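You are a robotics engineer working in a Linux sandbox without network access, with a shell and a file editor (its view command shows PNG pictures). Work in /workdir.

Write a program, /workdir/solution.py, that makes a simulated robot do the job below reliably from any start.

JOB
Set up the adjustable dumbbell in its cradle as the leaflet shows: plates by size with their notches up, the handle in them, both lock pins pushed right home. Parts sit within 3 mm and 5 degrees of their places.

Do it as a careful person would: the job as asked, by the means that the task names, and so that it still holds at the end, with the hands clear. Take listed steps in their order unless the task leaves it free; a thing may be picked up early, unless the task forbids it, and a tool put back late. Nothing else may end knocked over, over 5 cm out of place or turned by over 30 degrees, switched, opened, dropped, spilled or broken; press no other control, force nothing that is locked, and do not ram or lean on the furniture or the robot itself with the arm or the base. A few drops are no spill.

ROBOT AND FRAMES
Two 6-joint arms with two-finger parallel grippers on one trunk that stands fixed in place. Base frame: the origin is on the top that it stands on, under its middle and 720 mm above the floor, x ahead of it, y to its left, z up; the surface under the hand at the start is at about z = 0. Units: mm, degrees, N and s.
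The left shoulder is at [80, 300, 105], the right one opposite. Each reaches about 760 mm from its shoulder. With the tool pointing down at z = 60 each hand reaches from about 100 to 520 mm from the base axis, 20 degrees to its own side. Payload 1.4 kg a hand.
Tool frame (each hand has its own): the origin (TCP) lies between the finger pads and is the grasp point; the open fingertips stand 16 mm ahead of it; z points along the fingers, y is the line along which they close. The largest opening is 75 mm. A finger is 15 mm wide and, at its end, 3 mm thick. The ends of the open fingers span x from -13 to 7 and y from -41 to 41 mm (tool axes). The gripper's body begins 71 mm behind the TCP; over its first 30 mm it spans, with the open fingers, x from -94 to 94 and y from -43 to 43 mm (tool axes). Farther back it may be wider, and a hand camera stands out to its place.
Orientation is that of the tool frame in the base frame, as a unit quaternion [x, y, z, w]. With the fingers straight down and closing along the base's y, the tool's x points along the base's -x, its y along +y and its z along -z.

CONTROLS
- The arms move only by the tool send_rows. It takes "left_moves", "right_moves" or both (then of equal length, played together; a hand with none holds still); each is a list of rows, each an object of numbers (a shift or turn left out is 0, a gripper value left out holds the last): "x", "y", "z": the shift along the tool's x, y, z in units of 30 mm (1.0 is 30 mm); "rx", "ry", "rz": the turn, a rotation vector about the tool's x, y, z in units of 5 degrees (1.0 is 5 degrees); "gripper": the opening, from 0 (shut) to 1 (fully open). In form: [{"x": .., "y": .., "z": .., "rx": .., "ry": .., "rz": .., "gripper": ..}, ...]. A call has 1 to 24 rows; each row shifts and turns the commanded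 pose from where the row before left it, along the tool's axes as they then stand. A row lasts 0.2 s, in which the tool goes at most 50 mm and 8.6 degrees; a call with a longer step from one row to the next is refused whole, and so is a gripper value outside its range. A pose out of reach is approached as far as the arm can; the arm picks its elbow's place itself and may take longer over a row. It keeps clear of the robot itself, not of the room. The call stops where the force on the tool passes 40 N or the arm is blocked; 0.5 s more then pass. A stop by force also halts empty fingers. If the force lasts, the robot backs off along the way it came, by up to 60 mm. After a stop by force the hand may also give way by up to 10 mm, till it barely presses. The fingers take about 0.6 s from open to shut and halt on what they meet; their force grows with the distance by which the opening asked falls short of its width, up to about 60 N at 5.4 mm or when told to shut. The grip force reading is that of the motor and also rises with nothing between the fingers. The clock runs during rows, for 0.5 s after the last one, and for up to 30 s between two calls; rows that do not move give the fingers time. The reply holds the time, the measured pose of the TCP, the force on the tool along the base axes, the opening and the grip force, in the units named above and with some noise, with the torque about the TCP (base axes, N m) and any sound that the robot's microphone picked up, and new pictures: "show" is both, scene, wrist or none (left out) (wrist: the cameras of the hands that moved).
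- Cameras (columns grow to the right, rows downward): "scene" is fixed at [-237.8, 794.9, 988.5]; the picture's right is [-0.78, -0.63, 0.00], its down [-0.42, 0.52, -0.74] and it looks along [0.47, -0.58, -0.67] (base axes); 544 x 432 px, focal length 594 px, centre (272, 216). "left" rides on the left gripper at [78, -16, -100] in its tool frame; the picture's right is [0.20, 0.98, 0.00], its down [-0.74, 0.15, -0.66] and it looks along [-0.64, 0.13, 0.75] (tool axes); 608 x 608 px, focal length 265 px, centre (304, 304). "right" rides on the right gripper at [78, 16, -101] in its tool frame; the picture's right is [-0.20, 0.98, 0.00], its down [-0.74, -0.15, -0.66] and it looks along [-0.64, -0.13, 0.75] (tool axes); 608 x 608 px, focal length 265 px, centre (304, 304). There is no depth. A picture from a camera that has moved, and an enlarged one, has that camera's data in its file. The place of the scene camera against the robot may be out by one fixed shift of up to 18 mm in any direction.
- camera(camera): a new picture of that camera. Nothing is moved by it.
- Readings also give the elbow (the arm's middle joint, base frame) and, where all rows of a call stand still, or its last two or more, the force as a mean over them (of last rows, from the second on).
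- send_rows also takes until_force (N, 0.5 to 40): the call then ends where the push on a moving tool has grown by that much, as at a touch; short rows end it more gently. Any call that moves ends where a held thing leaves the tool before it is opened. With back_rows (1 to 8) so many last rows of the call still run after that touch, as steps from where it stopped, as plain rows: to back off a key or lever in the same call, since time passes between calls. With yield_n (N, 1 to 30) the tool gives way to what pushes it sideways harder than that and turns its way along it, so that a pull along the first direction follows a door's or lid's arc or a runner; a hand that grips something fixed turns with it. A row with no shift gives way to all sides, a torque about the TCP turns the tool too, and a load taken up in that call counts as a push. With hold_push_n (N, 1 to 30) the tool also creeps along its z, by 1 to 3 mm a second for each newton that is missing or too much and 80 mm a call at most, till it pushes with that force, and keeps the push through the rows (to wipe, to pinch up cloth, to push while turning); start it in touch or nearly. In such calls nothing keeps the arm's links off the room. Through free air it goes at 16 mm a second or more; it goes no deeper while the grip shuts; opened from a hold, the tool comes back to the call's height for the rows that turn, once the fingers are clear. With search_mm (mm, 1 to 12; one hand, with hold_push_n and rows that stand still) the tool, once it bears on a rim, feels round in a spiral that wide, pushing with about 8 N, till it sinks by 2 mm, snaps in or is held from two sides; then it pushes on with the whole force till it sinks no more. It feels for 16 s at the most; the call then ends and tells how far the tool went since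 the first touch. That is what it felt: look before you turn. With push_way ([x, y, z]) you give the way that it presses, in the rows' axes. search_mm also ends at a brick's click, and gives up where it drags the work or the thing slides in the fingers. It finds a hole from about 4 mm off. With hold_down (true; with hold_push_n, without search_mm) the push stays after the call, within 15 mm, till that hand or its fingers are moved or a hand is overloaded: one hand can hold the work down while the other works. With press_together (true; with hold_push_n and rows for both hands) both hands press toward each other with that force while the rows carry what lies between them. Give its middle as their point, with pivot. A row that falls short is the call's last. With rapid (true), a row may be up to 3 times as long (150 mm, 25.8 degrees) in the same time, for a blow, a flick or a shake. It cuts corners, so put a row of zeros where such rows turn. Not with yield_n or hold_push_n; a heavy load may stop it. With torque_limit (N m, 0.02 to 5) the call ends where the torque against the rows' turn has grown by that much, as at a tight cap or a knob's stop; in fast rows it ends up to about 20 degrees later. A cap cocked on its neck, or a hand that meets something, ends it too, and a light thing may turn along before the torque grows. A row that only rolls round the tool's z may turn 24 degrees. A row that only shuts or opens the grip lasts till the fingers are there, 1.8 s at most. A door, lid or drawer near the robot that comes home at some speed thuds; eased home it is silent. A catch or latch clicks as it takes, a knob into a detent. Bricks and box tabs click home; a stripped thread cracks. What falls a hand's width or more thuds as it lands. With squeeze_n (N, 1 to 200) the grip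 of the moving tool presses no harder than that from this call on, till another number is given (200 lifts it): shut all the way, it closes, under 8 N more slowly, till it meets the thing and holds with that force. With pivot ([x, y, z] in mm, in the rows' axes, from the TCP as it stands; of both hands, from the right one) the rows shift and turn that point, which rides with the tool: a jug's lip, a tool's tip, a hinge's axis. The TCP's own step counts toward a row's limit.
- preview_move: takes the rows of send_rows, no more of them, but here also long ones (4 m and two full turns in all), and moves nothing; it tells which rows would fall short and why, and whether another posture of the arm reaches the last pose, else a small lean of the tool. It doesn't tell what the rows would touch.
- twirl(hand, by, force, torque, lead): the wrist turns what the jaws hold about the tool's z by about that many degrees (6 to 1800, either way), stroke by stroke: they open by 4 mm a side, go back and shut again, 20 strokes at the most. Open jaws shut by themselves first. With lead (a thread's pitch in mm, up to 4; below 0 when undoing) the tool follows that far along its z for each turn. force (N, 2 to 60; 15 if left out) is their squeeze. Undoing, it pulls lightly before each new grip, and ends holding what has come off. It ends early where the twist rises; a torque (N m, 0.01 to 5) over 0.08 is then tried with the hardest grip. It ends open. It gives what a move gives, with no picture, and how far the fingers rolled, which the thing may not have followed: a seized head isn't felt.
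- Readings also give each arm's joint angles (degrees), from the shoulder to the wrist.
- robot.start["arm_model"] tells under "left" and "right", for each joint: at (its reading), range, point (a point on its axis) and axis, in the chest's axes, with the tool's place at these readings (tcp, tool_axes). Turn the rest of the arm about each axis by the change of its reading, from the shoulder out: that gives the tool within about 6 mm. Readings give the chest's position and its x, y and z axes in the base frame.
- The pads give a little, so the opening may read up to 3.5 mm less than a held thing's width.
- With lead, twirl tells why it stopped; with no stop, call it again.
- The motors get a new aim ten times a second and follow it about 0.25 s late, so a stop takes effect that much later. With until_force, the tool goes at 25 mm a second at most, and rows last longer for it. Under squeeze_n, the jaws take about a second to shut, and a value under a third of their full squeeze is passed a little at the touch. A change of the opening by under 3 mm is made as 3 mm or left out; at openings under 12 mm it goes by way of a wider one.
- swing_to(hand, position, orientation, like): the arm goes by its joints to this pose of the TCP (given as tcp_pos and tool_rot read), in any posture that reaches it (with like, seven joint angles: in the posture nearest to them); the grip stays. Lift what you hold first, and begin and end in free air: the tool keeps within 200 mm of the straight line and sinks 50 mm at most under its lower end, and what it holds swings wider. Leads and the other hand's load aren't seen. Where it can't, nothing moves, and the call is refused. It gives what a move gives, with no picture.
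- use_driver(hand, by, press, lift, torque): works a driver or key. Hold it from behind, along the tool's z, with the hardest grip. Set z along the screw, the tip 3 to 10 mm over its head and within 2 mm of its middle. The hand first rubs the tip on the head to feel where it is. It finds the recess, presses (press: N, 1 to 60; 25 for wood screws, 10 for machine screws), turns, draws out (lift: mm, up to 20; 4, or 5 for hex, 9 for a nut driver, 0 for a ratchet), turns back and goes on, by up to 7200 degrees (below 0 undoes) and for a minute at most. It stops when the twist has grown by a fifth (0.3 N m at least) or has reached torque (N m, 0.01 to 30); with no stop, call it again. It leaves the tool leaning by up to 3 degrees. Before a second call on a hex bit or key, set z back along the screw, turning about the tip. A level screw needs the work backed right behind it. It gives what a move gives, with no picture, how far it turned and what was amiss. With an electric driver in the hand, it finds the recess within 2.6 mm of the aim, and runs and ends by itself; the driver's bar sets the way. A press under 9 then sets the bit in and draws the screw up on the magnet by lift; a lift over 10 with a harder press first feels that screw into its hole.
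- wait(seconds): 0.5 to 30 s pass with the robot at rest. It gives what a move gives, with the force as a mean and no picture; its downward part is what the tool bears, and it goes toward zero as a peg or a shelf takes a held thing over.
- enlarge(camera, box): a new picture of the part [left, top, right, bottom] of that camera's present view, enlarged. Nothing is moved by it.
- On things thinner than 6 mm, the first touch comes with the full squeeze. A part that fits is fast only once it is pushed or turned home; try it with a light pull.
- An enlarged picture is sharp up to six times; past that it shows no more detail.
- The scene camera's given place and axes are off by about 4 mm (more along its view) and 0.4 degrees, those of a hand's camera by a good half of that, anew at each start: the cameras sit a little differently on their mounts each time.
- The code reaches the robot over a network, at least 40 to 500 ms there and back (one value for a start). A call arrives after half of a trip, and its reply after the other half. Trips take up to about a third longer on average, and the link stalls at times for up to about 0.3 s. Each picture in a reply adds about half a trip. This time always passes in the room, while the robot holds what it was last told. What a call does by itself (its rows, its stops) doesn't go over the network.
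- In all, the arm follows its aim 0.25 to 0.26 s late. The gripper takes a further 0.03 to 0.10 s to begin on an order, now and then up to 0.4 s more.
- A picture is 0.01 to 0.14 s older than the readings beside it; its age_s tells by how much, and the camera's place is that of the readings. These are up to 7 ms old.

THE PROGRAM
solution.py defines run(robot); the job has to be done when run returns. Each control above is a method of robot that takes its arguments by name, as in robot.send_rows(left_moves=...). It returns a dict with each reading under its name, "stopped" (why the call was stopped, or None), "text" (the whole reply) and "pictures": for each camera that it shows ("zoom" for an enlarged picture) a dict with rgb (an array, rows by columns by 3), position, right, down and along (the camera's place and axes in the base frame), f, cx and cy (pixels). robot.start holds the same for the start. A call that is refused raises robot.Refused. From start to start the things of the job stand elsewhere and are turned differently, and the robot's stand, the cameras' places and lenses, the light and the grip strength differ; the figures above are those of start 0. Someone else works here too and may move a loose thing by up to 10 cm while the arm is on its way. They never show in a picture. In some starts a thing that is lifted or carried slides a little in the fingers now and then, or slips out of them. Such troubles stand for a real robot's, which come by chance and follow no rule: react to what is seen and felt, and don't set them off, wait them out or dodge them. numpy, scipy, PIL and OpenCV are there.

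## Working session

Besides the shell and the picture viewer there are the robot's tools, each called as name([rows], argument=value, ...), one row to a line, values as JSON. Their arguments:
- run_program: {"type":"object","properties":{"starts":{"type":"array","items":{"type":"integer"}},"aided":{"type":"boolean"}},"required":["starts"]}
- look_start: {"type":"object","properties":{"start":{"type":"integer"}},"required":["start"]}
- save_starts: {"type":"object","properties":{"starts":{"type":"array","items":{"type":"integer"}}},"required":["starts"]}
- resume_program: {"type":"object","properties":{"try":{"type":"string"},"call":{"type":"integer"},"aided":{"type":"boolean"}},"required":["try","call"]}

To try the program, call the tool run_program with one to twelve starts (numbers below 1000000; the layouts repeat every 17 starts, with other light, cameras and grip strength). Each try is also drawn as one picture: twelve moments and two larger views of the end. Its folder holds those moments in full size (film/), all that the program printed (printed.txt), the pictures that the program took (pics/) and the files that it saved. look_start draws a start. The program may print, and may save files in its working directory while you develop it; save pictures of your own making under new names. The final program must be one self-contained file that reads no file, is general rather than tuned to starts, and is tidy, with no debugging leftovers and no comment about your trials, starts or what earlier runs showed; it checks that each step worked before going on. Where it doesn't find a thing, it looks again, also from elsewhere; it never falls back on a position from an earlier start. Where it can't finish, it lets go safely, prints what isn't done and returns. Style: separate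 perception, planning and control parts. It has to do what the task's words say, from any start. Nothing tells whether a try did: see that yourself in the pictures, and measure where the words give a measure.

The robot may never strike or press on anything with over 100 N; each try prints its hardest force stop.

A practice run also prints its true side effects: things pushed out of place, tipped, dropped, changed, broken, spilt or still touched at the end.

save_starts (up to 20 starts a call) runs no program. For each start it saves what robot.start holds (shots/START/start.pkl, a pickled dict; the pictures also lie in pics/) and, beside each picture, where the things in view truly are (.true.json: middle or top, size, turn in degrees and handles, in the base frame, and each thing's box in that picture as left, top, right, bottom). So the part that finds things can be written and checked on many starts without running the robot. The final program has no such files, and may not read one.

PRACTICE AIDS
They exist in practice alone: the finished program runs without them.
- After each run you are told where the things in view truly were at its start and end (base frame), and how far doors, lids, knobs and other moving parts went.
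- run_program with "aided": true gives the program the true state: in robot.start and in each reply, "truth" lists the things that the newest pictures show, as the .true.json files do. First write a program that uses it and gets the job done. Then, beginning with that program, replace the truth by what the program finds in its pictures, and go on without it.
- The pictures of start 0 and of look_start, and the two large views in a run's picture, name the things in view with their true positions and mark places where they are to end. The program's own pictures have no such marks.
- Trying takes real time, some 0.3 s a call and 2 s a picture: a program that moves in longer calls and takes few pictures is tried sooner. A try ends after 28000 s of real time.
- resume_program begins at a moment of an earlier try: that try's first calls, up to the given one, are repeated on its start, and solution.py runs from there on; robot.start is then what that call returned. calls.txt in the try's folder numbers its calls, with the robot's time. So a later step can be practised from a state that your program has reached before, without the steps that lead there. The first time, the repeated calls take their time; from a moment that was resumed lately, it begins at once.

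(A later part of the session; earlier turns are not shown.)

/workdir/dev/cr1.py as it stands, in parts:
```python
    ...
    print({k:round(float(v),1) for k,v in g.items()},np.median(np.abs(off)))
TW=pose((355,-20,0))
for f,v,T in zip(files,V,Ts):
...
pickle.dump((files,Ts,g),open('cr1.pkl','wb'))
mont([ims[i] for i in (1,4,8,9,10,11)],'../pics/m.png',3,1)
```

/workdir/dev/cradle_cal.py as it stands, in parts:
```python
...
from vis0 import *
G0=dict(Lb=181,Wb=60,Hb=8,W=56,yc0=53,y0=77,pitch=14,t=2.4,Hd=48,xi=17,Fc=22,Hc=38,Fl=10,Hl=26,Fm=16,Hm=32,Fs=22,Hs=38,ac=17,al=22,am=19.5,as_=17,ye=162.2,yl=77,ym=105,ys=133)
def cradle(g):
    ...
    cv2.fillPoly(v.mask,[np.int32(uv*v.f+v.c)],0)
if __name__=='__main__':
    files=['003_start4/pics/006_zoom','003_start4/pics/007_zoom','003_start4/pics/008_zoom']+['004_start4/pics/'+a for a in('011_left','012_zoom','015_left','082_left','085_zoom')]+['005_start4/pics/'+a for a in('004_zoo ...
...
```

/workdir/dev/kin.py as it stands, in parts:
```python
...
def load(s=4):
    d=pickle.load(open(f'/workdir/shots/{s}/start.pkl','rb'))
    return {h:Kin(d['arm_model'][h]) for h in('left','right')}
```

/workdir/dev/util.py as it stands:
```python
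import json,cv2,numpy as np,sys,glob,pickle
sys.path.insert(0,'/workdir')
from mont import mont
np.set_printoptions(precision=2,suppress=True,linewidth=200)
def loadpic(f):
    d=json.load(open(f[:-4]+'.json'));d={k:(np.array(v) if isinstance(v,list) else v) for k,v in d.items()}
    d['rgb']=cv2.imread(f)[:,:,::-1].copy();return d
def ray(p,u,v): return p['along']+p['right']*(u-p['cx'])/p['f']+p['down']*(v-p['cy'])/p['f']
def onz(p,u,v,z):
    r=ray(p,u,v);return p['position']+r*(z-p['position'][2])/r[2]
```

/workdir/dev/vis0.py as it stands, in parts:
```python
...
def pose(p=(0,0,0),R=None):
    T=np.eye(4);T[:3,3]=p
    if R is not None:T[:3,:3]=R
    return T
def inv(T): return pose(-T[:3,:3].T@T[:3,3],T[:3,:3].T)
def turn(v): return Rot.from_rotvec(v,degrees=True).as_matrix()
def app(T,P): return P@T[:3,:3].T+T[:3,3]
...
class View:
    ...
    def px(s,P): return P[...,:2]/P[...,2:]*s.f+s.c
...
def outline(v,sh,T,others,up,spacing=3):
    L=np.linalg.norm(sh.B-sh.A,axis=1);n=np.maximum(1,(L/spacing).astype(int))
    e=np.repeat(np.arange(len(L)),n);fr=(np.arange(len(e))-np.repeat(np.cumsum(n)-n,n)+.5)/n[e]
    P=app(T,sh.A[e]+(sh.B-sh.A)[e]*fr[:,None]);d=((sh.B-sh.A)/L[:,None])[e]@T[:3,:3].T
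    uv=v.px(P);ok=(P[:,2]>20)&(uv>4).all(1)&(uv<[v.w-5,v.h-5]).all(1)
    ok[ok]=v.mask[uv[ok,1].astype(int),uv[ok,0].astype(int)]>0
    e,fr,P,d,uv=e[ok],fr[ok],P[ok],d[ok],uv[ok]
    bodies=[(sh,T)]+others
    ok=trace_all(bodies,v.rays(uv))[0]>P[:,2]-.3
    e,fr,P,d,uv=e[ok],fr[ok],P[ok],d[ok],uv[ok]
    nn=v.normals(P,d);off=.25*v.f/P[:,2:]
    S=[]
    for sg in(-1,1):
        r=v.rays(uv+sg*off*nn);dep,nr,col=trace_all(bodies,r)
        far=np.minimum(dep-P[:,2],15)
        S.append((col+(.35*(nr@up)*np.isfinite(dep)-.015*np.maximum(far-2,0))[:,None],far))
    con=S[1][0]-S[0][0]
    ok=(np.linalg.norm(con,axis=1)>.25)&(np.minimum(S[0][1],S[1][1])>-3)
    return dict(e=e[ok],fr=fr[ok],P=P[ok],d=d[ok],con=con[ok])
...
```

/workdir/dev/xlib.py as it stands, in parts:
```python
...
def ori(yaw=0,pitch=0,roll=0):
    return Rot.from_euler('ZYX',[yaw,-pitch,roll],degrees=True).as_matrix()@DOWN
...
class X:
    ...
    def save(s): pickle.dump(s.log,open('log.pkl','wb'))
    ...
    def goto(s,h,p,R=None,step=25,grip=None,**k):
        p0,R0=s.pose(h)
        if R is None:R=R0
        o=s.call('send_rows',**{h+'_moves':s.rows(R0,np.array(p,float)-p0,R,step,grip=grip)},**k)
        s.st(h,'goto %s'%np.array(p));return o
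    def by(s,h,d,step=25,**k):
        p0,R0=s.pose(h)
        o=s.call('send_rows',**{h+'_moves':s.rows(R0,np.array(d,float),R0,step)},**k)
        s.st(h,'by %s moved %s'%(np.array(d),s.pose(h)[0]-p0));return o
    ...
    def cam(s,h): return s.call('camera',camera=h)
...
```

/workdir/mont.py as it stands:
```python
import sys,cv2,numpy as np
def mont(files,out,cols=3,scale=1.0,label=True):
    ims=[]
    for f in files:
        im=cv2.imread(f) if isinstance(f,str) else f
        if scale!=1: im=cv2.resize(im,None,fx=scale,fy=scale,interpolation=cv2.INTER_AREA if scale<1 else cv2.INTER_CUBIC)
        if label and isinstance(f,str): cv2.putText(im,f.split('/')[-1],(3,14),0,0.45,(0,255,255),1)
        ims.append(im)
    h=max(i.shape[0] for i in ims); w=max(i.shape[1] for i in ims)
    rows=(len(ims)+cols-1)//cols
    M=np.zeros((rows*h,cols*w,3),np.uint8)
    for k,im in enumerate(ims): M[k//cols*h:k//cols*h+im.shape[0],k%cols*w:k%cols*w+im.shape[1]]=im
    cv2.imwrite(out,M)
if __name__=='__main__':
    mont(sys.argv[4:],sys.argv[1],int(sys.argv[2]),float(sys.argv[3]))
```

View /workdir/pics/m.png

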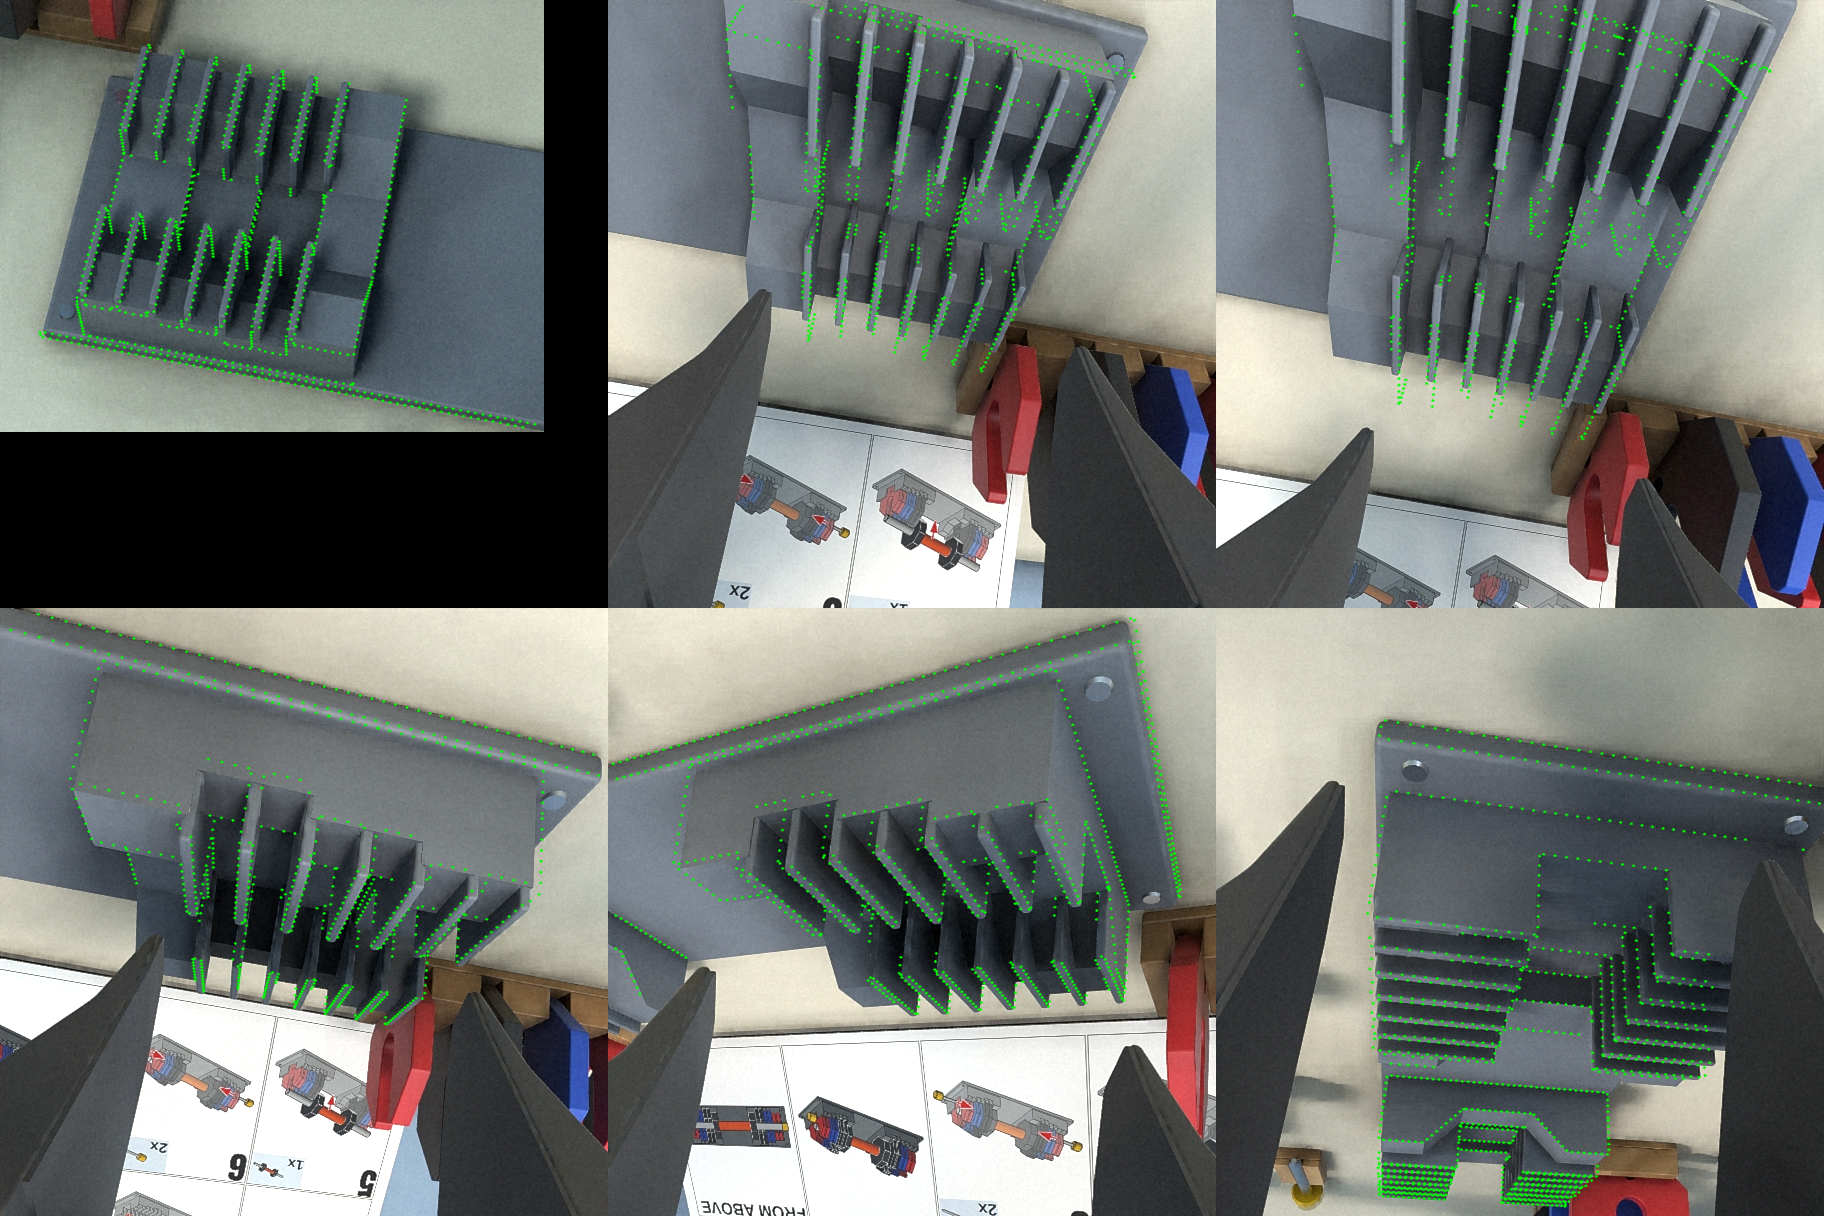

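```bash
cd /workdir/dev; export OMP_NUM_THREADS=1 OPENBLAS_NUM_THREADS=1
python3 - <<'E'
s=open('vis0.py').read()
s=s.replace("S.append((col+(.35*(nr@up)*np.isfinite(dep)-.015*np.maximum(far-2,0))[:,None],far))","S.append((col+np.where(np.isfinite(dep),.35*(nr@up)-.015*np.maximum(far-2,0),.35)[:,None],far))")
open('vis0.py','w').write(s)
s=open('cradle_cal.py').read()
s=s.replace("G0=dict(Lb=181,Wb=60,Hb=8,W=56,yc0=53,y0=77,pitch=14,t=2.4,Hd=48,xi=17,Fc=22,Hc=38,Fl=10,Hl=26,Fm=16,Hm=32,Fs=22,Hs=38,ac=17,al=22,am=19.5,as_=17,ye=162.2,yl=77,ym=105,ys=133)","G0=dict(Lb=181,Wb=60,Hb=6,W=57,yc0=53,y0=78,pitch=14,t=2.6,Hd=44,xi=17,Fc=20,Hc=38,Fl=8,Hl=26,Fm=14,Hm=32,Fs=20,Hs=38,ac=17,al=22,am=19.5,as_=17,ye=163.3,yl=78,ym=106,ys=134)").replace("TW=pose((355,-20,0))","TW=pose((350,-20,0))")
open('cradle_cal.py','w').write(s)
E
python3 cradle_cal.py >/dev/null; python3 cr1.py
```

```text
{'Lb': 178.9, 'Wb': 58.1, 'Hb': 7.8, 'W': 55.4, 'yc0': 51.9, 'y0': 77.7, 'pitch': 14.0, 't': 2.6, 'Hd': 45.7, 'xi': 17.0, 'Fc': 22.5, 'Hc': 39.9, 'Fl': 8.0, 'Hl': 27.8, 'Fm': 14.0, 'Hm': 33.8, 'Fs': 21.9, 'Hs': 39.7, 'ac': 16.9, 'al': 22.0, 'am': 19.5, 'as_': 17.0, 'ye': 162.6, 'yl': 77.9, 'ym': 105.2, 'ys': 133.0} 5.265599629189353
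{'Lb': 179.8, 'Wb': 59.6, 'Hb': 7.1, 'W': 56.7, 'yc0': 52.4, 'y0': 77.8, 'pitch': 14.0, 't': 3.0, 'Hd': 45.4, 'xi': 17.4, 'Fc': 21.4, 'Hc': 39.6, 'Fl': 9.4, 'Hl': 27.5, 'Fm': 15.3, 'Hm': 33.7, 'Fs': 21.4, 'Hs': 39.8, 'ac': 17.6, 'al': 21.3, 'am': 18.7, 'as_': 17.4, 'ye': 163.3, 'yl': 77.9, 'ym': 105.4, 'ys': 133.5} 0.7227559847754715
{'Lb': 180.2, 'Wb': 60.2, 'Hb': 6.7, 'W': 56.8, 'yc0': 52.7, 'y0': 78.0, 'pitch': 14.0, 't': 3.0, 'Hd': 45.2, 'xi': 17.5, 'Fc': 21.1, 'Hc': 39.5, 'Fl': 9.1, 'Hl': 27.4, 'Fm': 15.1, 'Hm': 33.6, 'Fs': 21.2, 'Hs': 39.8, 'ac': 17.8, 'al': 21.6, 'am': 19.0, 'as_': 17.7, 'ye': 163.5, 'yl': 78.1, 'ym': 105.7, 'ys': 133.8} 0.45176074908699804
{'Lb': 180.3, 'Wb': 60.3, 'Hb': 6.5, 'W': 56.7, 'yc0': 52.7, 'y0': 78.0, 'pitch': 14.0, 't': 3.0, 'Hd': 45.1, 'xi': 17.5, 'Fc': 21.0, 'Hc': 39.4, 'Fl': 9.1, 'Hl': 27.3, 'Fm': 15.0, 'Hm': 33.6, 'Fs': 21.0, 'Hs': 39.8, 'ac': 17.7, 'al': 21.8, 'am': 19.2, 'as_': 16.8, 'ye': 163.6, 'yl': 78.2, 'ym': 105.8, 'ys': 133.9} 0.40384900699589465
{'Lb': 180.4, 'Wb': 60.4, 'Hb': 6.3, 'W': 56.7, 'yc0': 52.7, 'y0': 78.0, 'pitch': 14.0, 't': 3.0, 'Hd': 45.0, 'xi': 17.5, 'Fc': 20.9, 'Hc': 39.3, 'Fl': 9.0, 'Hl': 27.3, 'Fm': 15.0, 'Hm': 33.5, 'Fs': 21.0, 'Hs': 39.7, 'ac': 17.7, 'al': 21.9, 'am': 19.2, 'as_': 16.8, 'ye': 163.6, 'yl': 78.2, 'ym': 105.8, 'ys': 133.9} 0.38045216715790164
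{'Lb': 180.4, 'Wb': 60.5, 'Hb': 6.1, 'W': 56.6, 'yc0': 52.7, 'y0': 78.1, 'pitch': 14.0, 't': 3.0, 'Hd': 45.0, 'xi': 17.5, 'Fc': 20.9, 'Hc': 39.3, 'Fl': 8.9, 'Hl': 27.3, 'Fm': 14.9, 'Hm': 33.5, 'Fs': 21.1, 'Hs': 39.7, 'ac': 17.7, 'al': 21.9, 'am': 19.3, 'as_': 16.8, 'ye': 163.6, 'yl': 78.2, 'ym': 105.8, 'ys': 133.9} 0.37604954847312494
{'Lb': 180.4, 'Wb': 60.5, 'Hb': 5.9, 'W': 56.6, 'yc0': 52.8, 'y0': 78.1, 'pitch': 14.0, 't': 3.0, 'Hd': 44.9, 'xi': 17.5, 'Fc': 20.8, 'Hc': 39.2, 'Fl': 8.9, 'Hl': 27.2, 'Fm': 14.9, 'Hm': 33.4, 'Fs': 21.1, 'Hs': 39.6, 'ac': 17.7, 'al': 21.9, 'am': 19.2, 'as_': 16.8, 'ye': 163.6, 'yl': 78.2, 'ym': 105.8, 'ys': 133.9} 0.37601663152588594
{'Lb': 180.4, 'Wb': 60.5, 'Hb': 5.8, 'W': 56.6, 'yc0': 52.8, 'y0': 78.1, 'pitch': 14.0, 't': 3.0, 'Hd': 44.9, 'xi': 17.5, 'Fc': 20.8, 'Hc': 39.2, 'Fl': 8.9, 'Hl': 27.2, 'Fm': 14.9, 'Hm': 33.4, 'Fs': 21.1, 'Hs': 39.6, 'ac': 17.6, 'al': 21.9, 'am': 19.2, 'as_': 16.8, 'ye': 163.6, 'yl': 78.2, 'ym': 105.8, 'ys': 133.9} 0.3771050033065255
003_start4/pics/006_zoom [12.21 -5.34  4.05] [-0.47 -0.18 -0.03] [354.76 -11.1    5.19]
003_start4/pics/007_zoom [16.84 -7.71  5.73] [-0.6  -0.43  0.05] [354.17 -11.43   7.05]
003_start4/pics/008_zoom [ 9.22 -7.96  5.09] [-0.61 -0.02 -0.02] [354.54 -10.98   5.84]
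004_start4/pics/011_left [-4.34 -1.8   6.08] [-3.09 -0.16 -0.14] [339.01 -17.9   -0.03]
004_start4/pics/012_zoom [-4.6  -1.28  6.69] [-2.9  -0.12 -0.06] [338.97 -17.94   0.43]
004_start4/pics/015_left [-5.63 -2.49  5.61] [-2.98 -0.32  0.06] [342.21 -15.96   0.76]
004_start4/pics/082_left [-0.17  4.72  5.11] [0.01 1.64 2.06] [344.77 -15.15   0.58]
004_start4/pics/085_zoom [0.04 5.58 5.44] [0.58 1.44 2.31] [348.9  -14.89   2.97]
005_start4/pics/004_zoom [-4.68 -0.68  7.03] [-2.76  0.03  0.11] [339.44 -18.53   3.2 ]
005_start4/pics/008_zoom [-5.4  -0.1   5.95] [-2.59 -0.17 -0.54] [342.45 -15.97  -6.71]
005_start4/pics/011_zoom [-3.94  1.83  5.83] [-2.38  0.38  0.75] [342.79 -14.9  -10.29]
005_start4/pics/016_zoom [0.91 4.5  5.23] [0.55 1.03 2.31] [348.64 -15.71   2.53]
005_start4/pics/019_zoom [7.94 4.58 3.5 ] [ 1.72 -1.34  3.7 ] [356.82 -17.03   6.71]
```

View /workdir/pics/m.png

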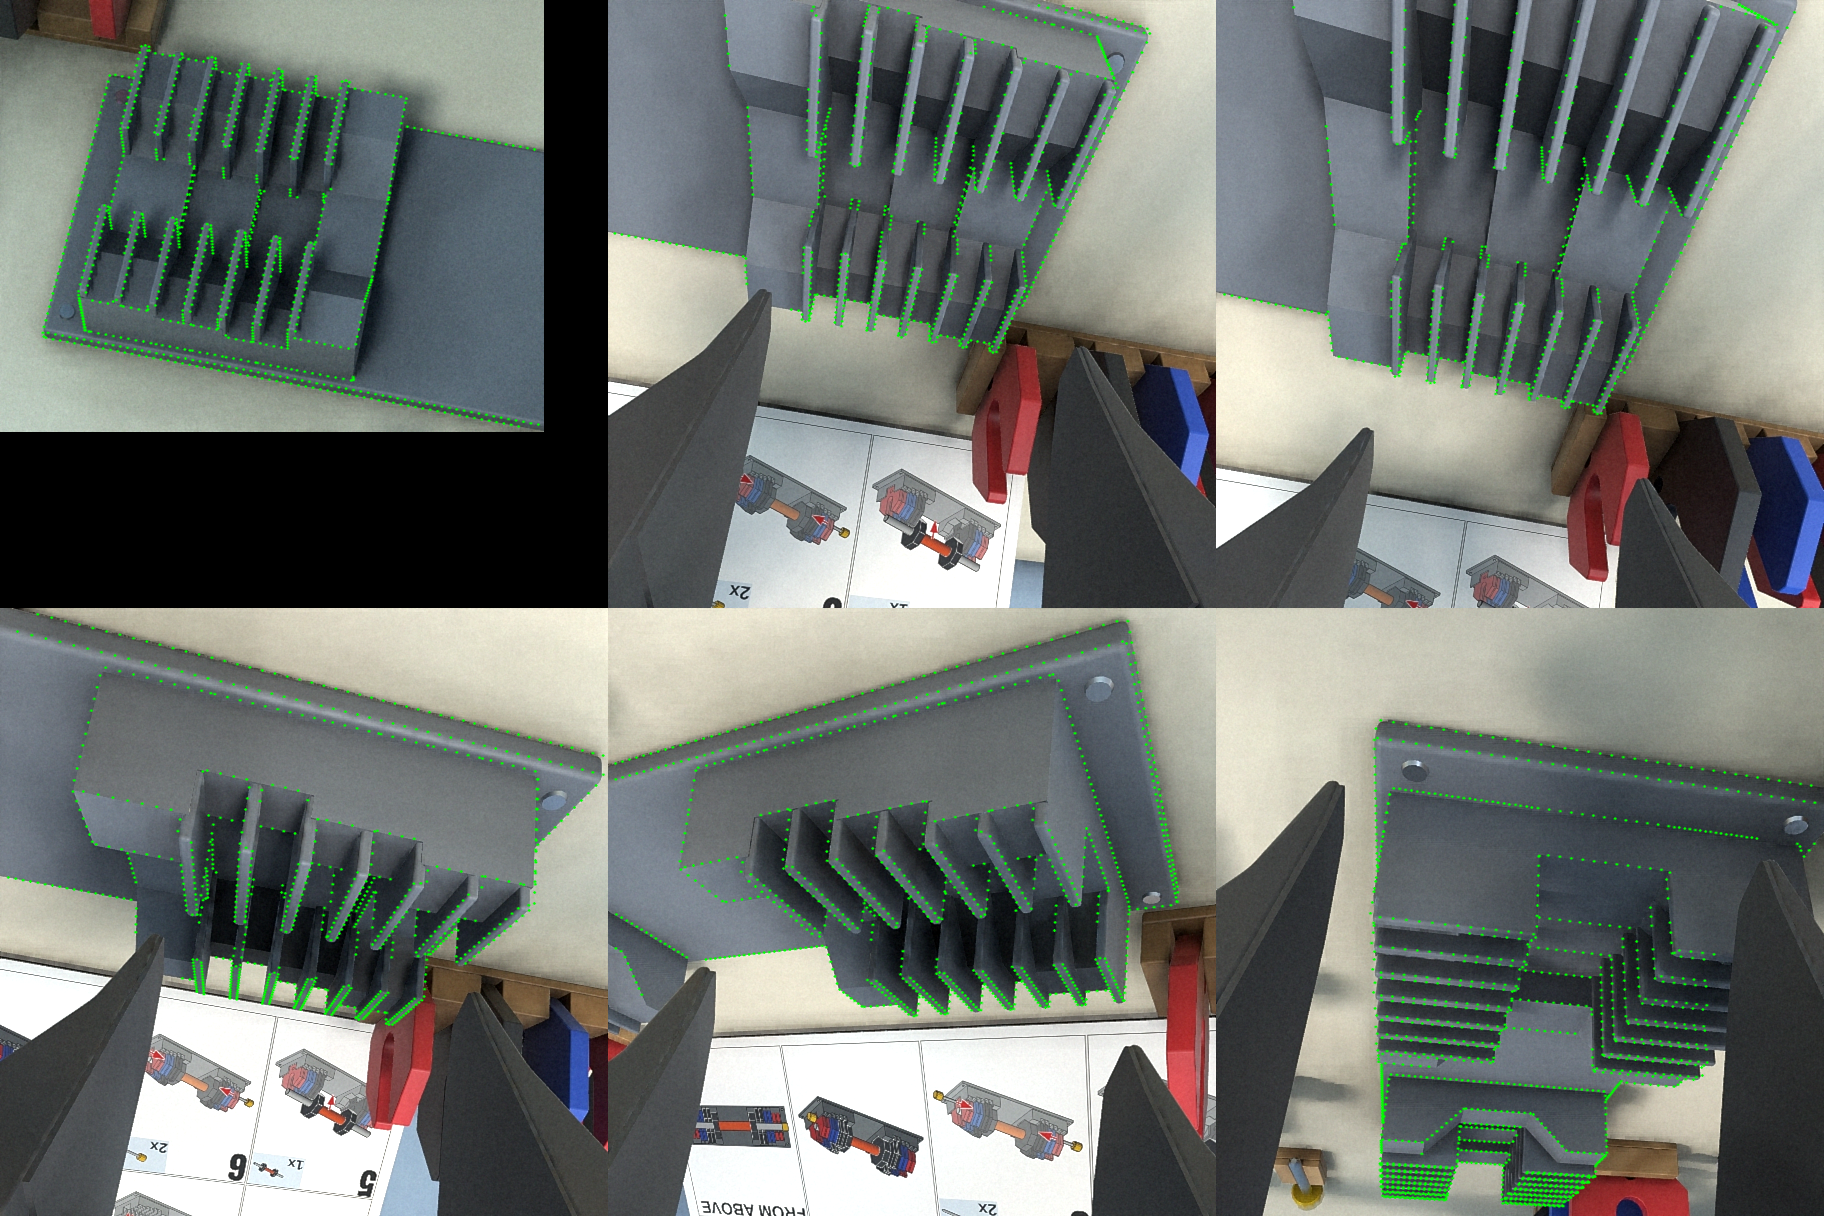

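```bash
cd /workdir/dev; export OMP_NUM_THREADS=1 OPENBLAS_NUM_THREADS=1
cat > rect.py <<'E'
from util import *
from vis0 import *
from scipy.optimize import least_squares
def rectify(v,T,lim,s=6,plane='xz',off=0):
    a=np.arange(lim[0],lim[1],1/s);b=np.arange(lim[3],lim[2],-1/s);A,B=np.meshgrid(a,b)
    P={'xz':np.stack([A,A*0+off,B],-1),'yx':np.stack([B,A,A*0+off],-1),'yz':np.stack([A*0+off,A,B],-1)}[plane];uv=v.px(app(T,P)).astype(np.float32)
    im=cv2.remap(v.rgb[:,:,::-1],uv[...,0],uv[...,1],cv2.INTER_CUBIC);im=np.uint8(255*(im/255.)**.6)
    for x in range(int(np.ceil(lim[0]/10)*10),lim[1],10):
        X=int((x-lim[0])*s);im[::4,X]=(0,255,255);cv2.putText(im,str(x),(X+2,12),0,.4,(0,255,255))
    for z in range(int(np.ceil(lim[2]/10)*10)+10,lim[3],10):
        Z=int((lim[3]-z)*s);im[Z,::4]=(0,255,255);cv2.putText(im,str(z),(2,Z-2),0,.4,(0,255,255))
    return im
def pnp(v,T0,P,uv):
    f=lambda x:(v.px(app(T0@pose(x[:3],turn(x[3:])),np.array(P,float)))-uv).ravel()
    s=least_squares(f,np.zeros(6));print('res',s.fun,s.x);return T0@pose(s.x[:3],turn(s.x[3:]))
if __name__=='__main__':
    a=16.57
    v=View(loadpic('../runs/005_start4/pics/038_zoom.png'))
    T=pnp(v,inv(v.T)@pose((455,155,45)),[(40,0,-a),(40,0,a),(-40,0,a),(-40,0,-a),(-a,0,40),(a,0,40)],np.array([(150,214),(173,346),(444,268),(424,157),(372,390),(255,414)]))
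    i1=rectify(v,T,(-50,50,-50,50))
    v=View(loadpic('../runs/005_start4/pics/025_zoom.png'))
    T=pnp(v,inv(v.T)@pose((205,33,40)),[(-a,0,-40),(a,0,-40),(-40,0,-a),(-40,0,a),(-a,0,40),(a,0,40)],np.array([(259,113),(393,133),(147,196),(131,349),(225,464),(368,470)]))
    i2=rectify(v,T,(-50,50,-50,50));i3=rectify(v,T,(-50,50,-50,50),off=86)
    v=View(loadpic('../runs/003_start4/pics/006_zoom.png'));T=pickle.load(open('cr1.pkl','rb'))[1][0]@pose((202-350,-22,0))
    i4=rectify(v,T,(-180,180,-60,60),5,'yx',40)
    v=View(loadpic('../runs/003_start4/pics/009_zoom.png'));T=pickle.load(open('cr1.pkl','rb'))[1][0]@pose((230-350,288,0))
    i5=rectify(v,T,(-90,90,-30,30),10,'yx',12)
    cv2.imwrite('../pics/m.png',np.vstack([np.hstack([i1,i2,i3]),i4,i5]))
E
python3 rect.py
```

```text
res [ 0.64  7.36 -4.23 -3.92 -0.7  10.73  1.53 -7.73 -0.41 -3.08  3.07 -3.37] [ 15.48  31.59 -16.41   2.79  -0.32  -9.7 ]
res [ 1.88 -0.52 -1.05  0.14  0.54  1.37 -2.23 -0.72  0.47  0.7   0.49 -1.  ] [-1.09  7.28 -2.29  0.3   2.96 -3.59]
```

View /workdir/pics/m.png

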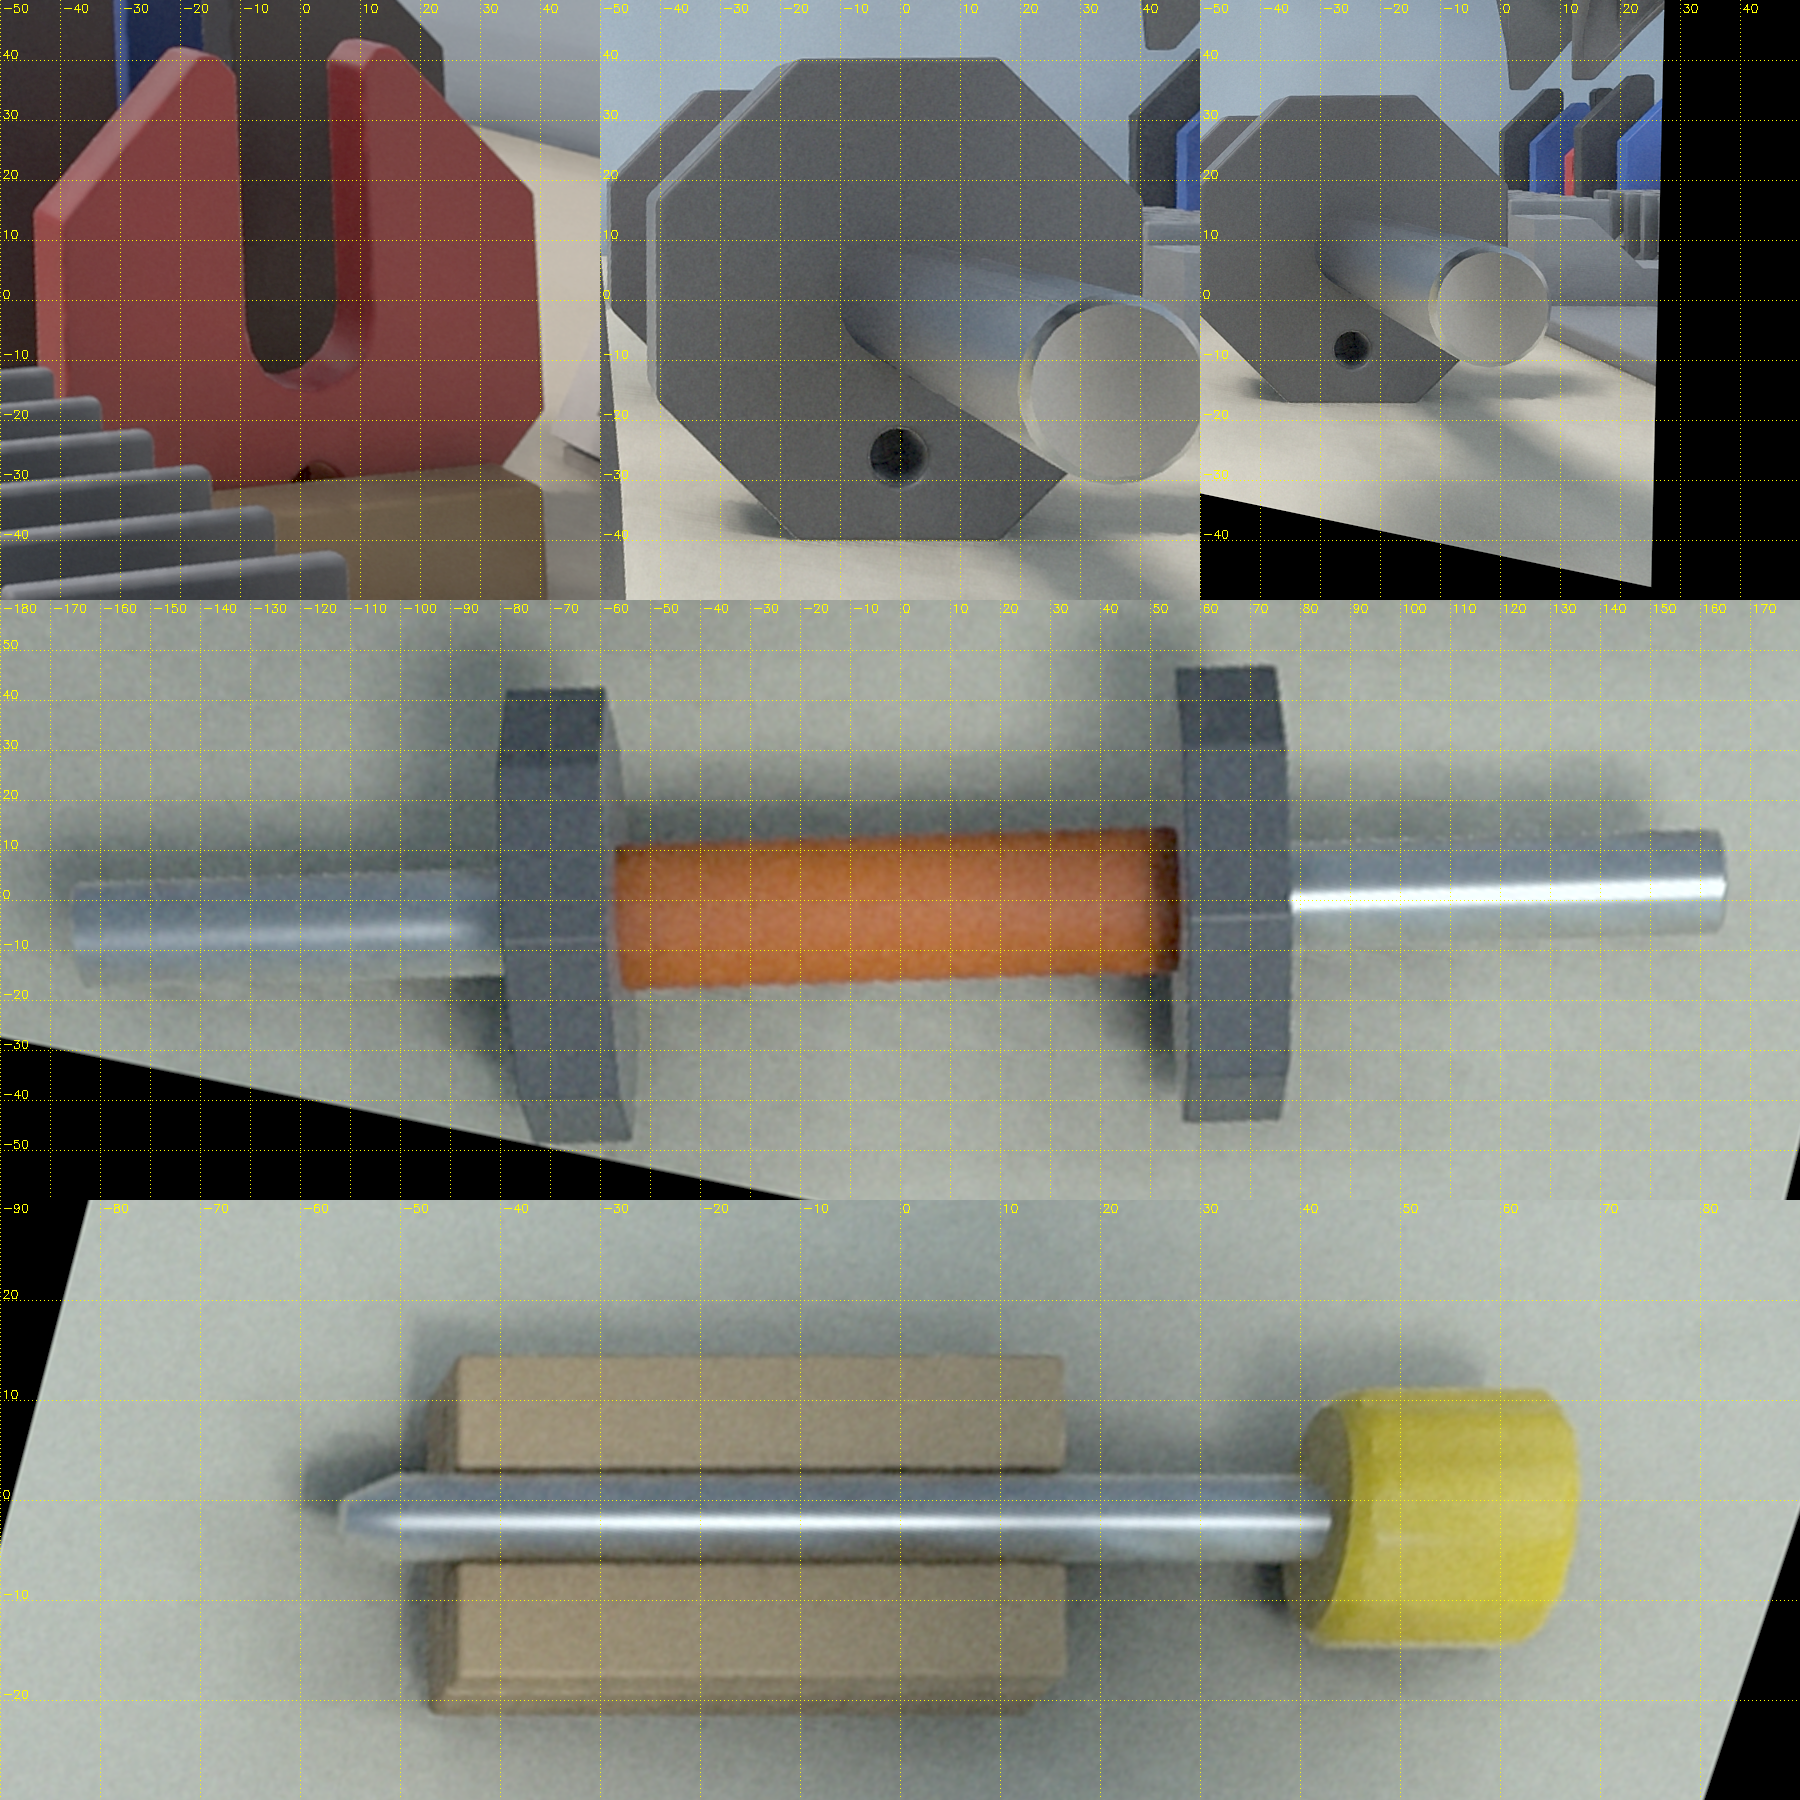

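```bash
cd /workdir; cat > dev/e3.py <<'E'
def run(robot):
    x=X(robot);rng=np.random.default_rng(1)
    pickle.dump({k:v for k,v in robot.start.items() if k!='pictures'},open('start.pkl','wb'))
    print(robot.preview_move(left_moves=[{'z':-1}]))
    print(robot.preview_move(left_moves=[{'z':-20}]))
    for h,s in(('left',1),('right',-1)):
        x.goto(h,[350,295*s,165],ori(0,20))
        yc=-20+s*120
        for i in range(10):
            p=np.array([345,yc,135])+rng.uniform(-1,1,3)*[40,60,30]
            x.goto(h,p,ori(rng.uniform(-8,8),rng.uniform(15,30),rng.uniform(-5,5)));x.cam(h)
        x.goto(h,[335,yc,135],ori(0,20))
        for d in [[0,4,0]]*3+[[0,-4,0]]*4+[[4,0,0]]*3+[[-4,0,0]]*4+[[0,0,4]]*3+[[0,0,-4]]*4: x.by(h,d);x.cam(h)
        x.goto(h,[335,yc+s*60,150],ori(-s*45,20));x.cam(h)
        for i in range(6):
            p=np.array([345,yc+s*70,90])+rng.uniform(-1,1,3)*[10,30,20]
            x.goto(h,p,ori(-s*90+rng.uniform(-5,5),rng.uniform(15,30),rng.uniform(-3,3)));x.cam(h)
        x.goto(h,[300,295*s,165],ori(-s*60,20))
    x.save()
E
cat dev/xlib.py dev/e3.py > solution.py
```

```text
(no output)
```

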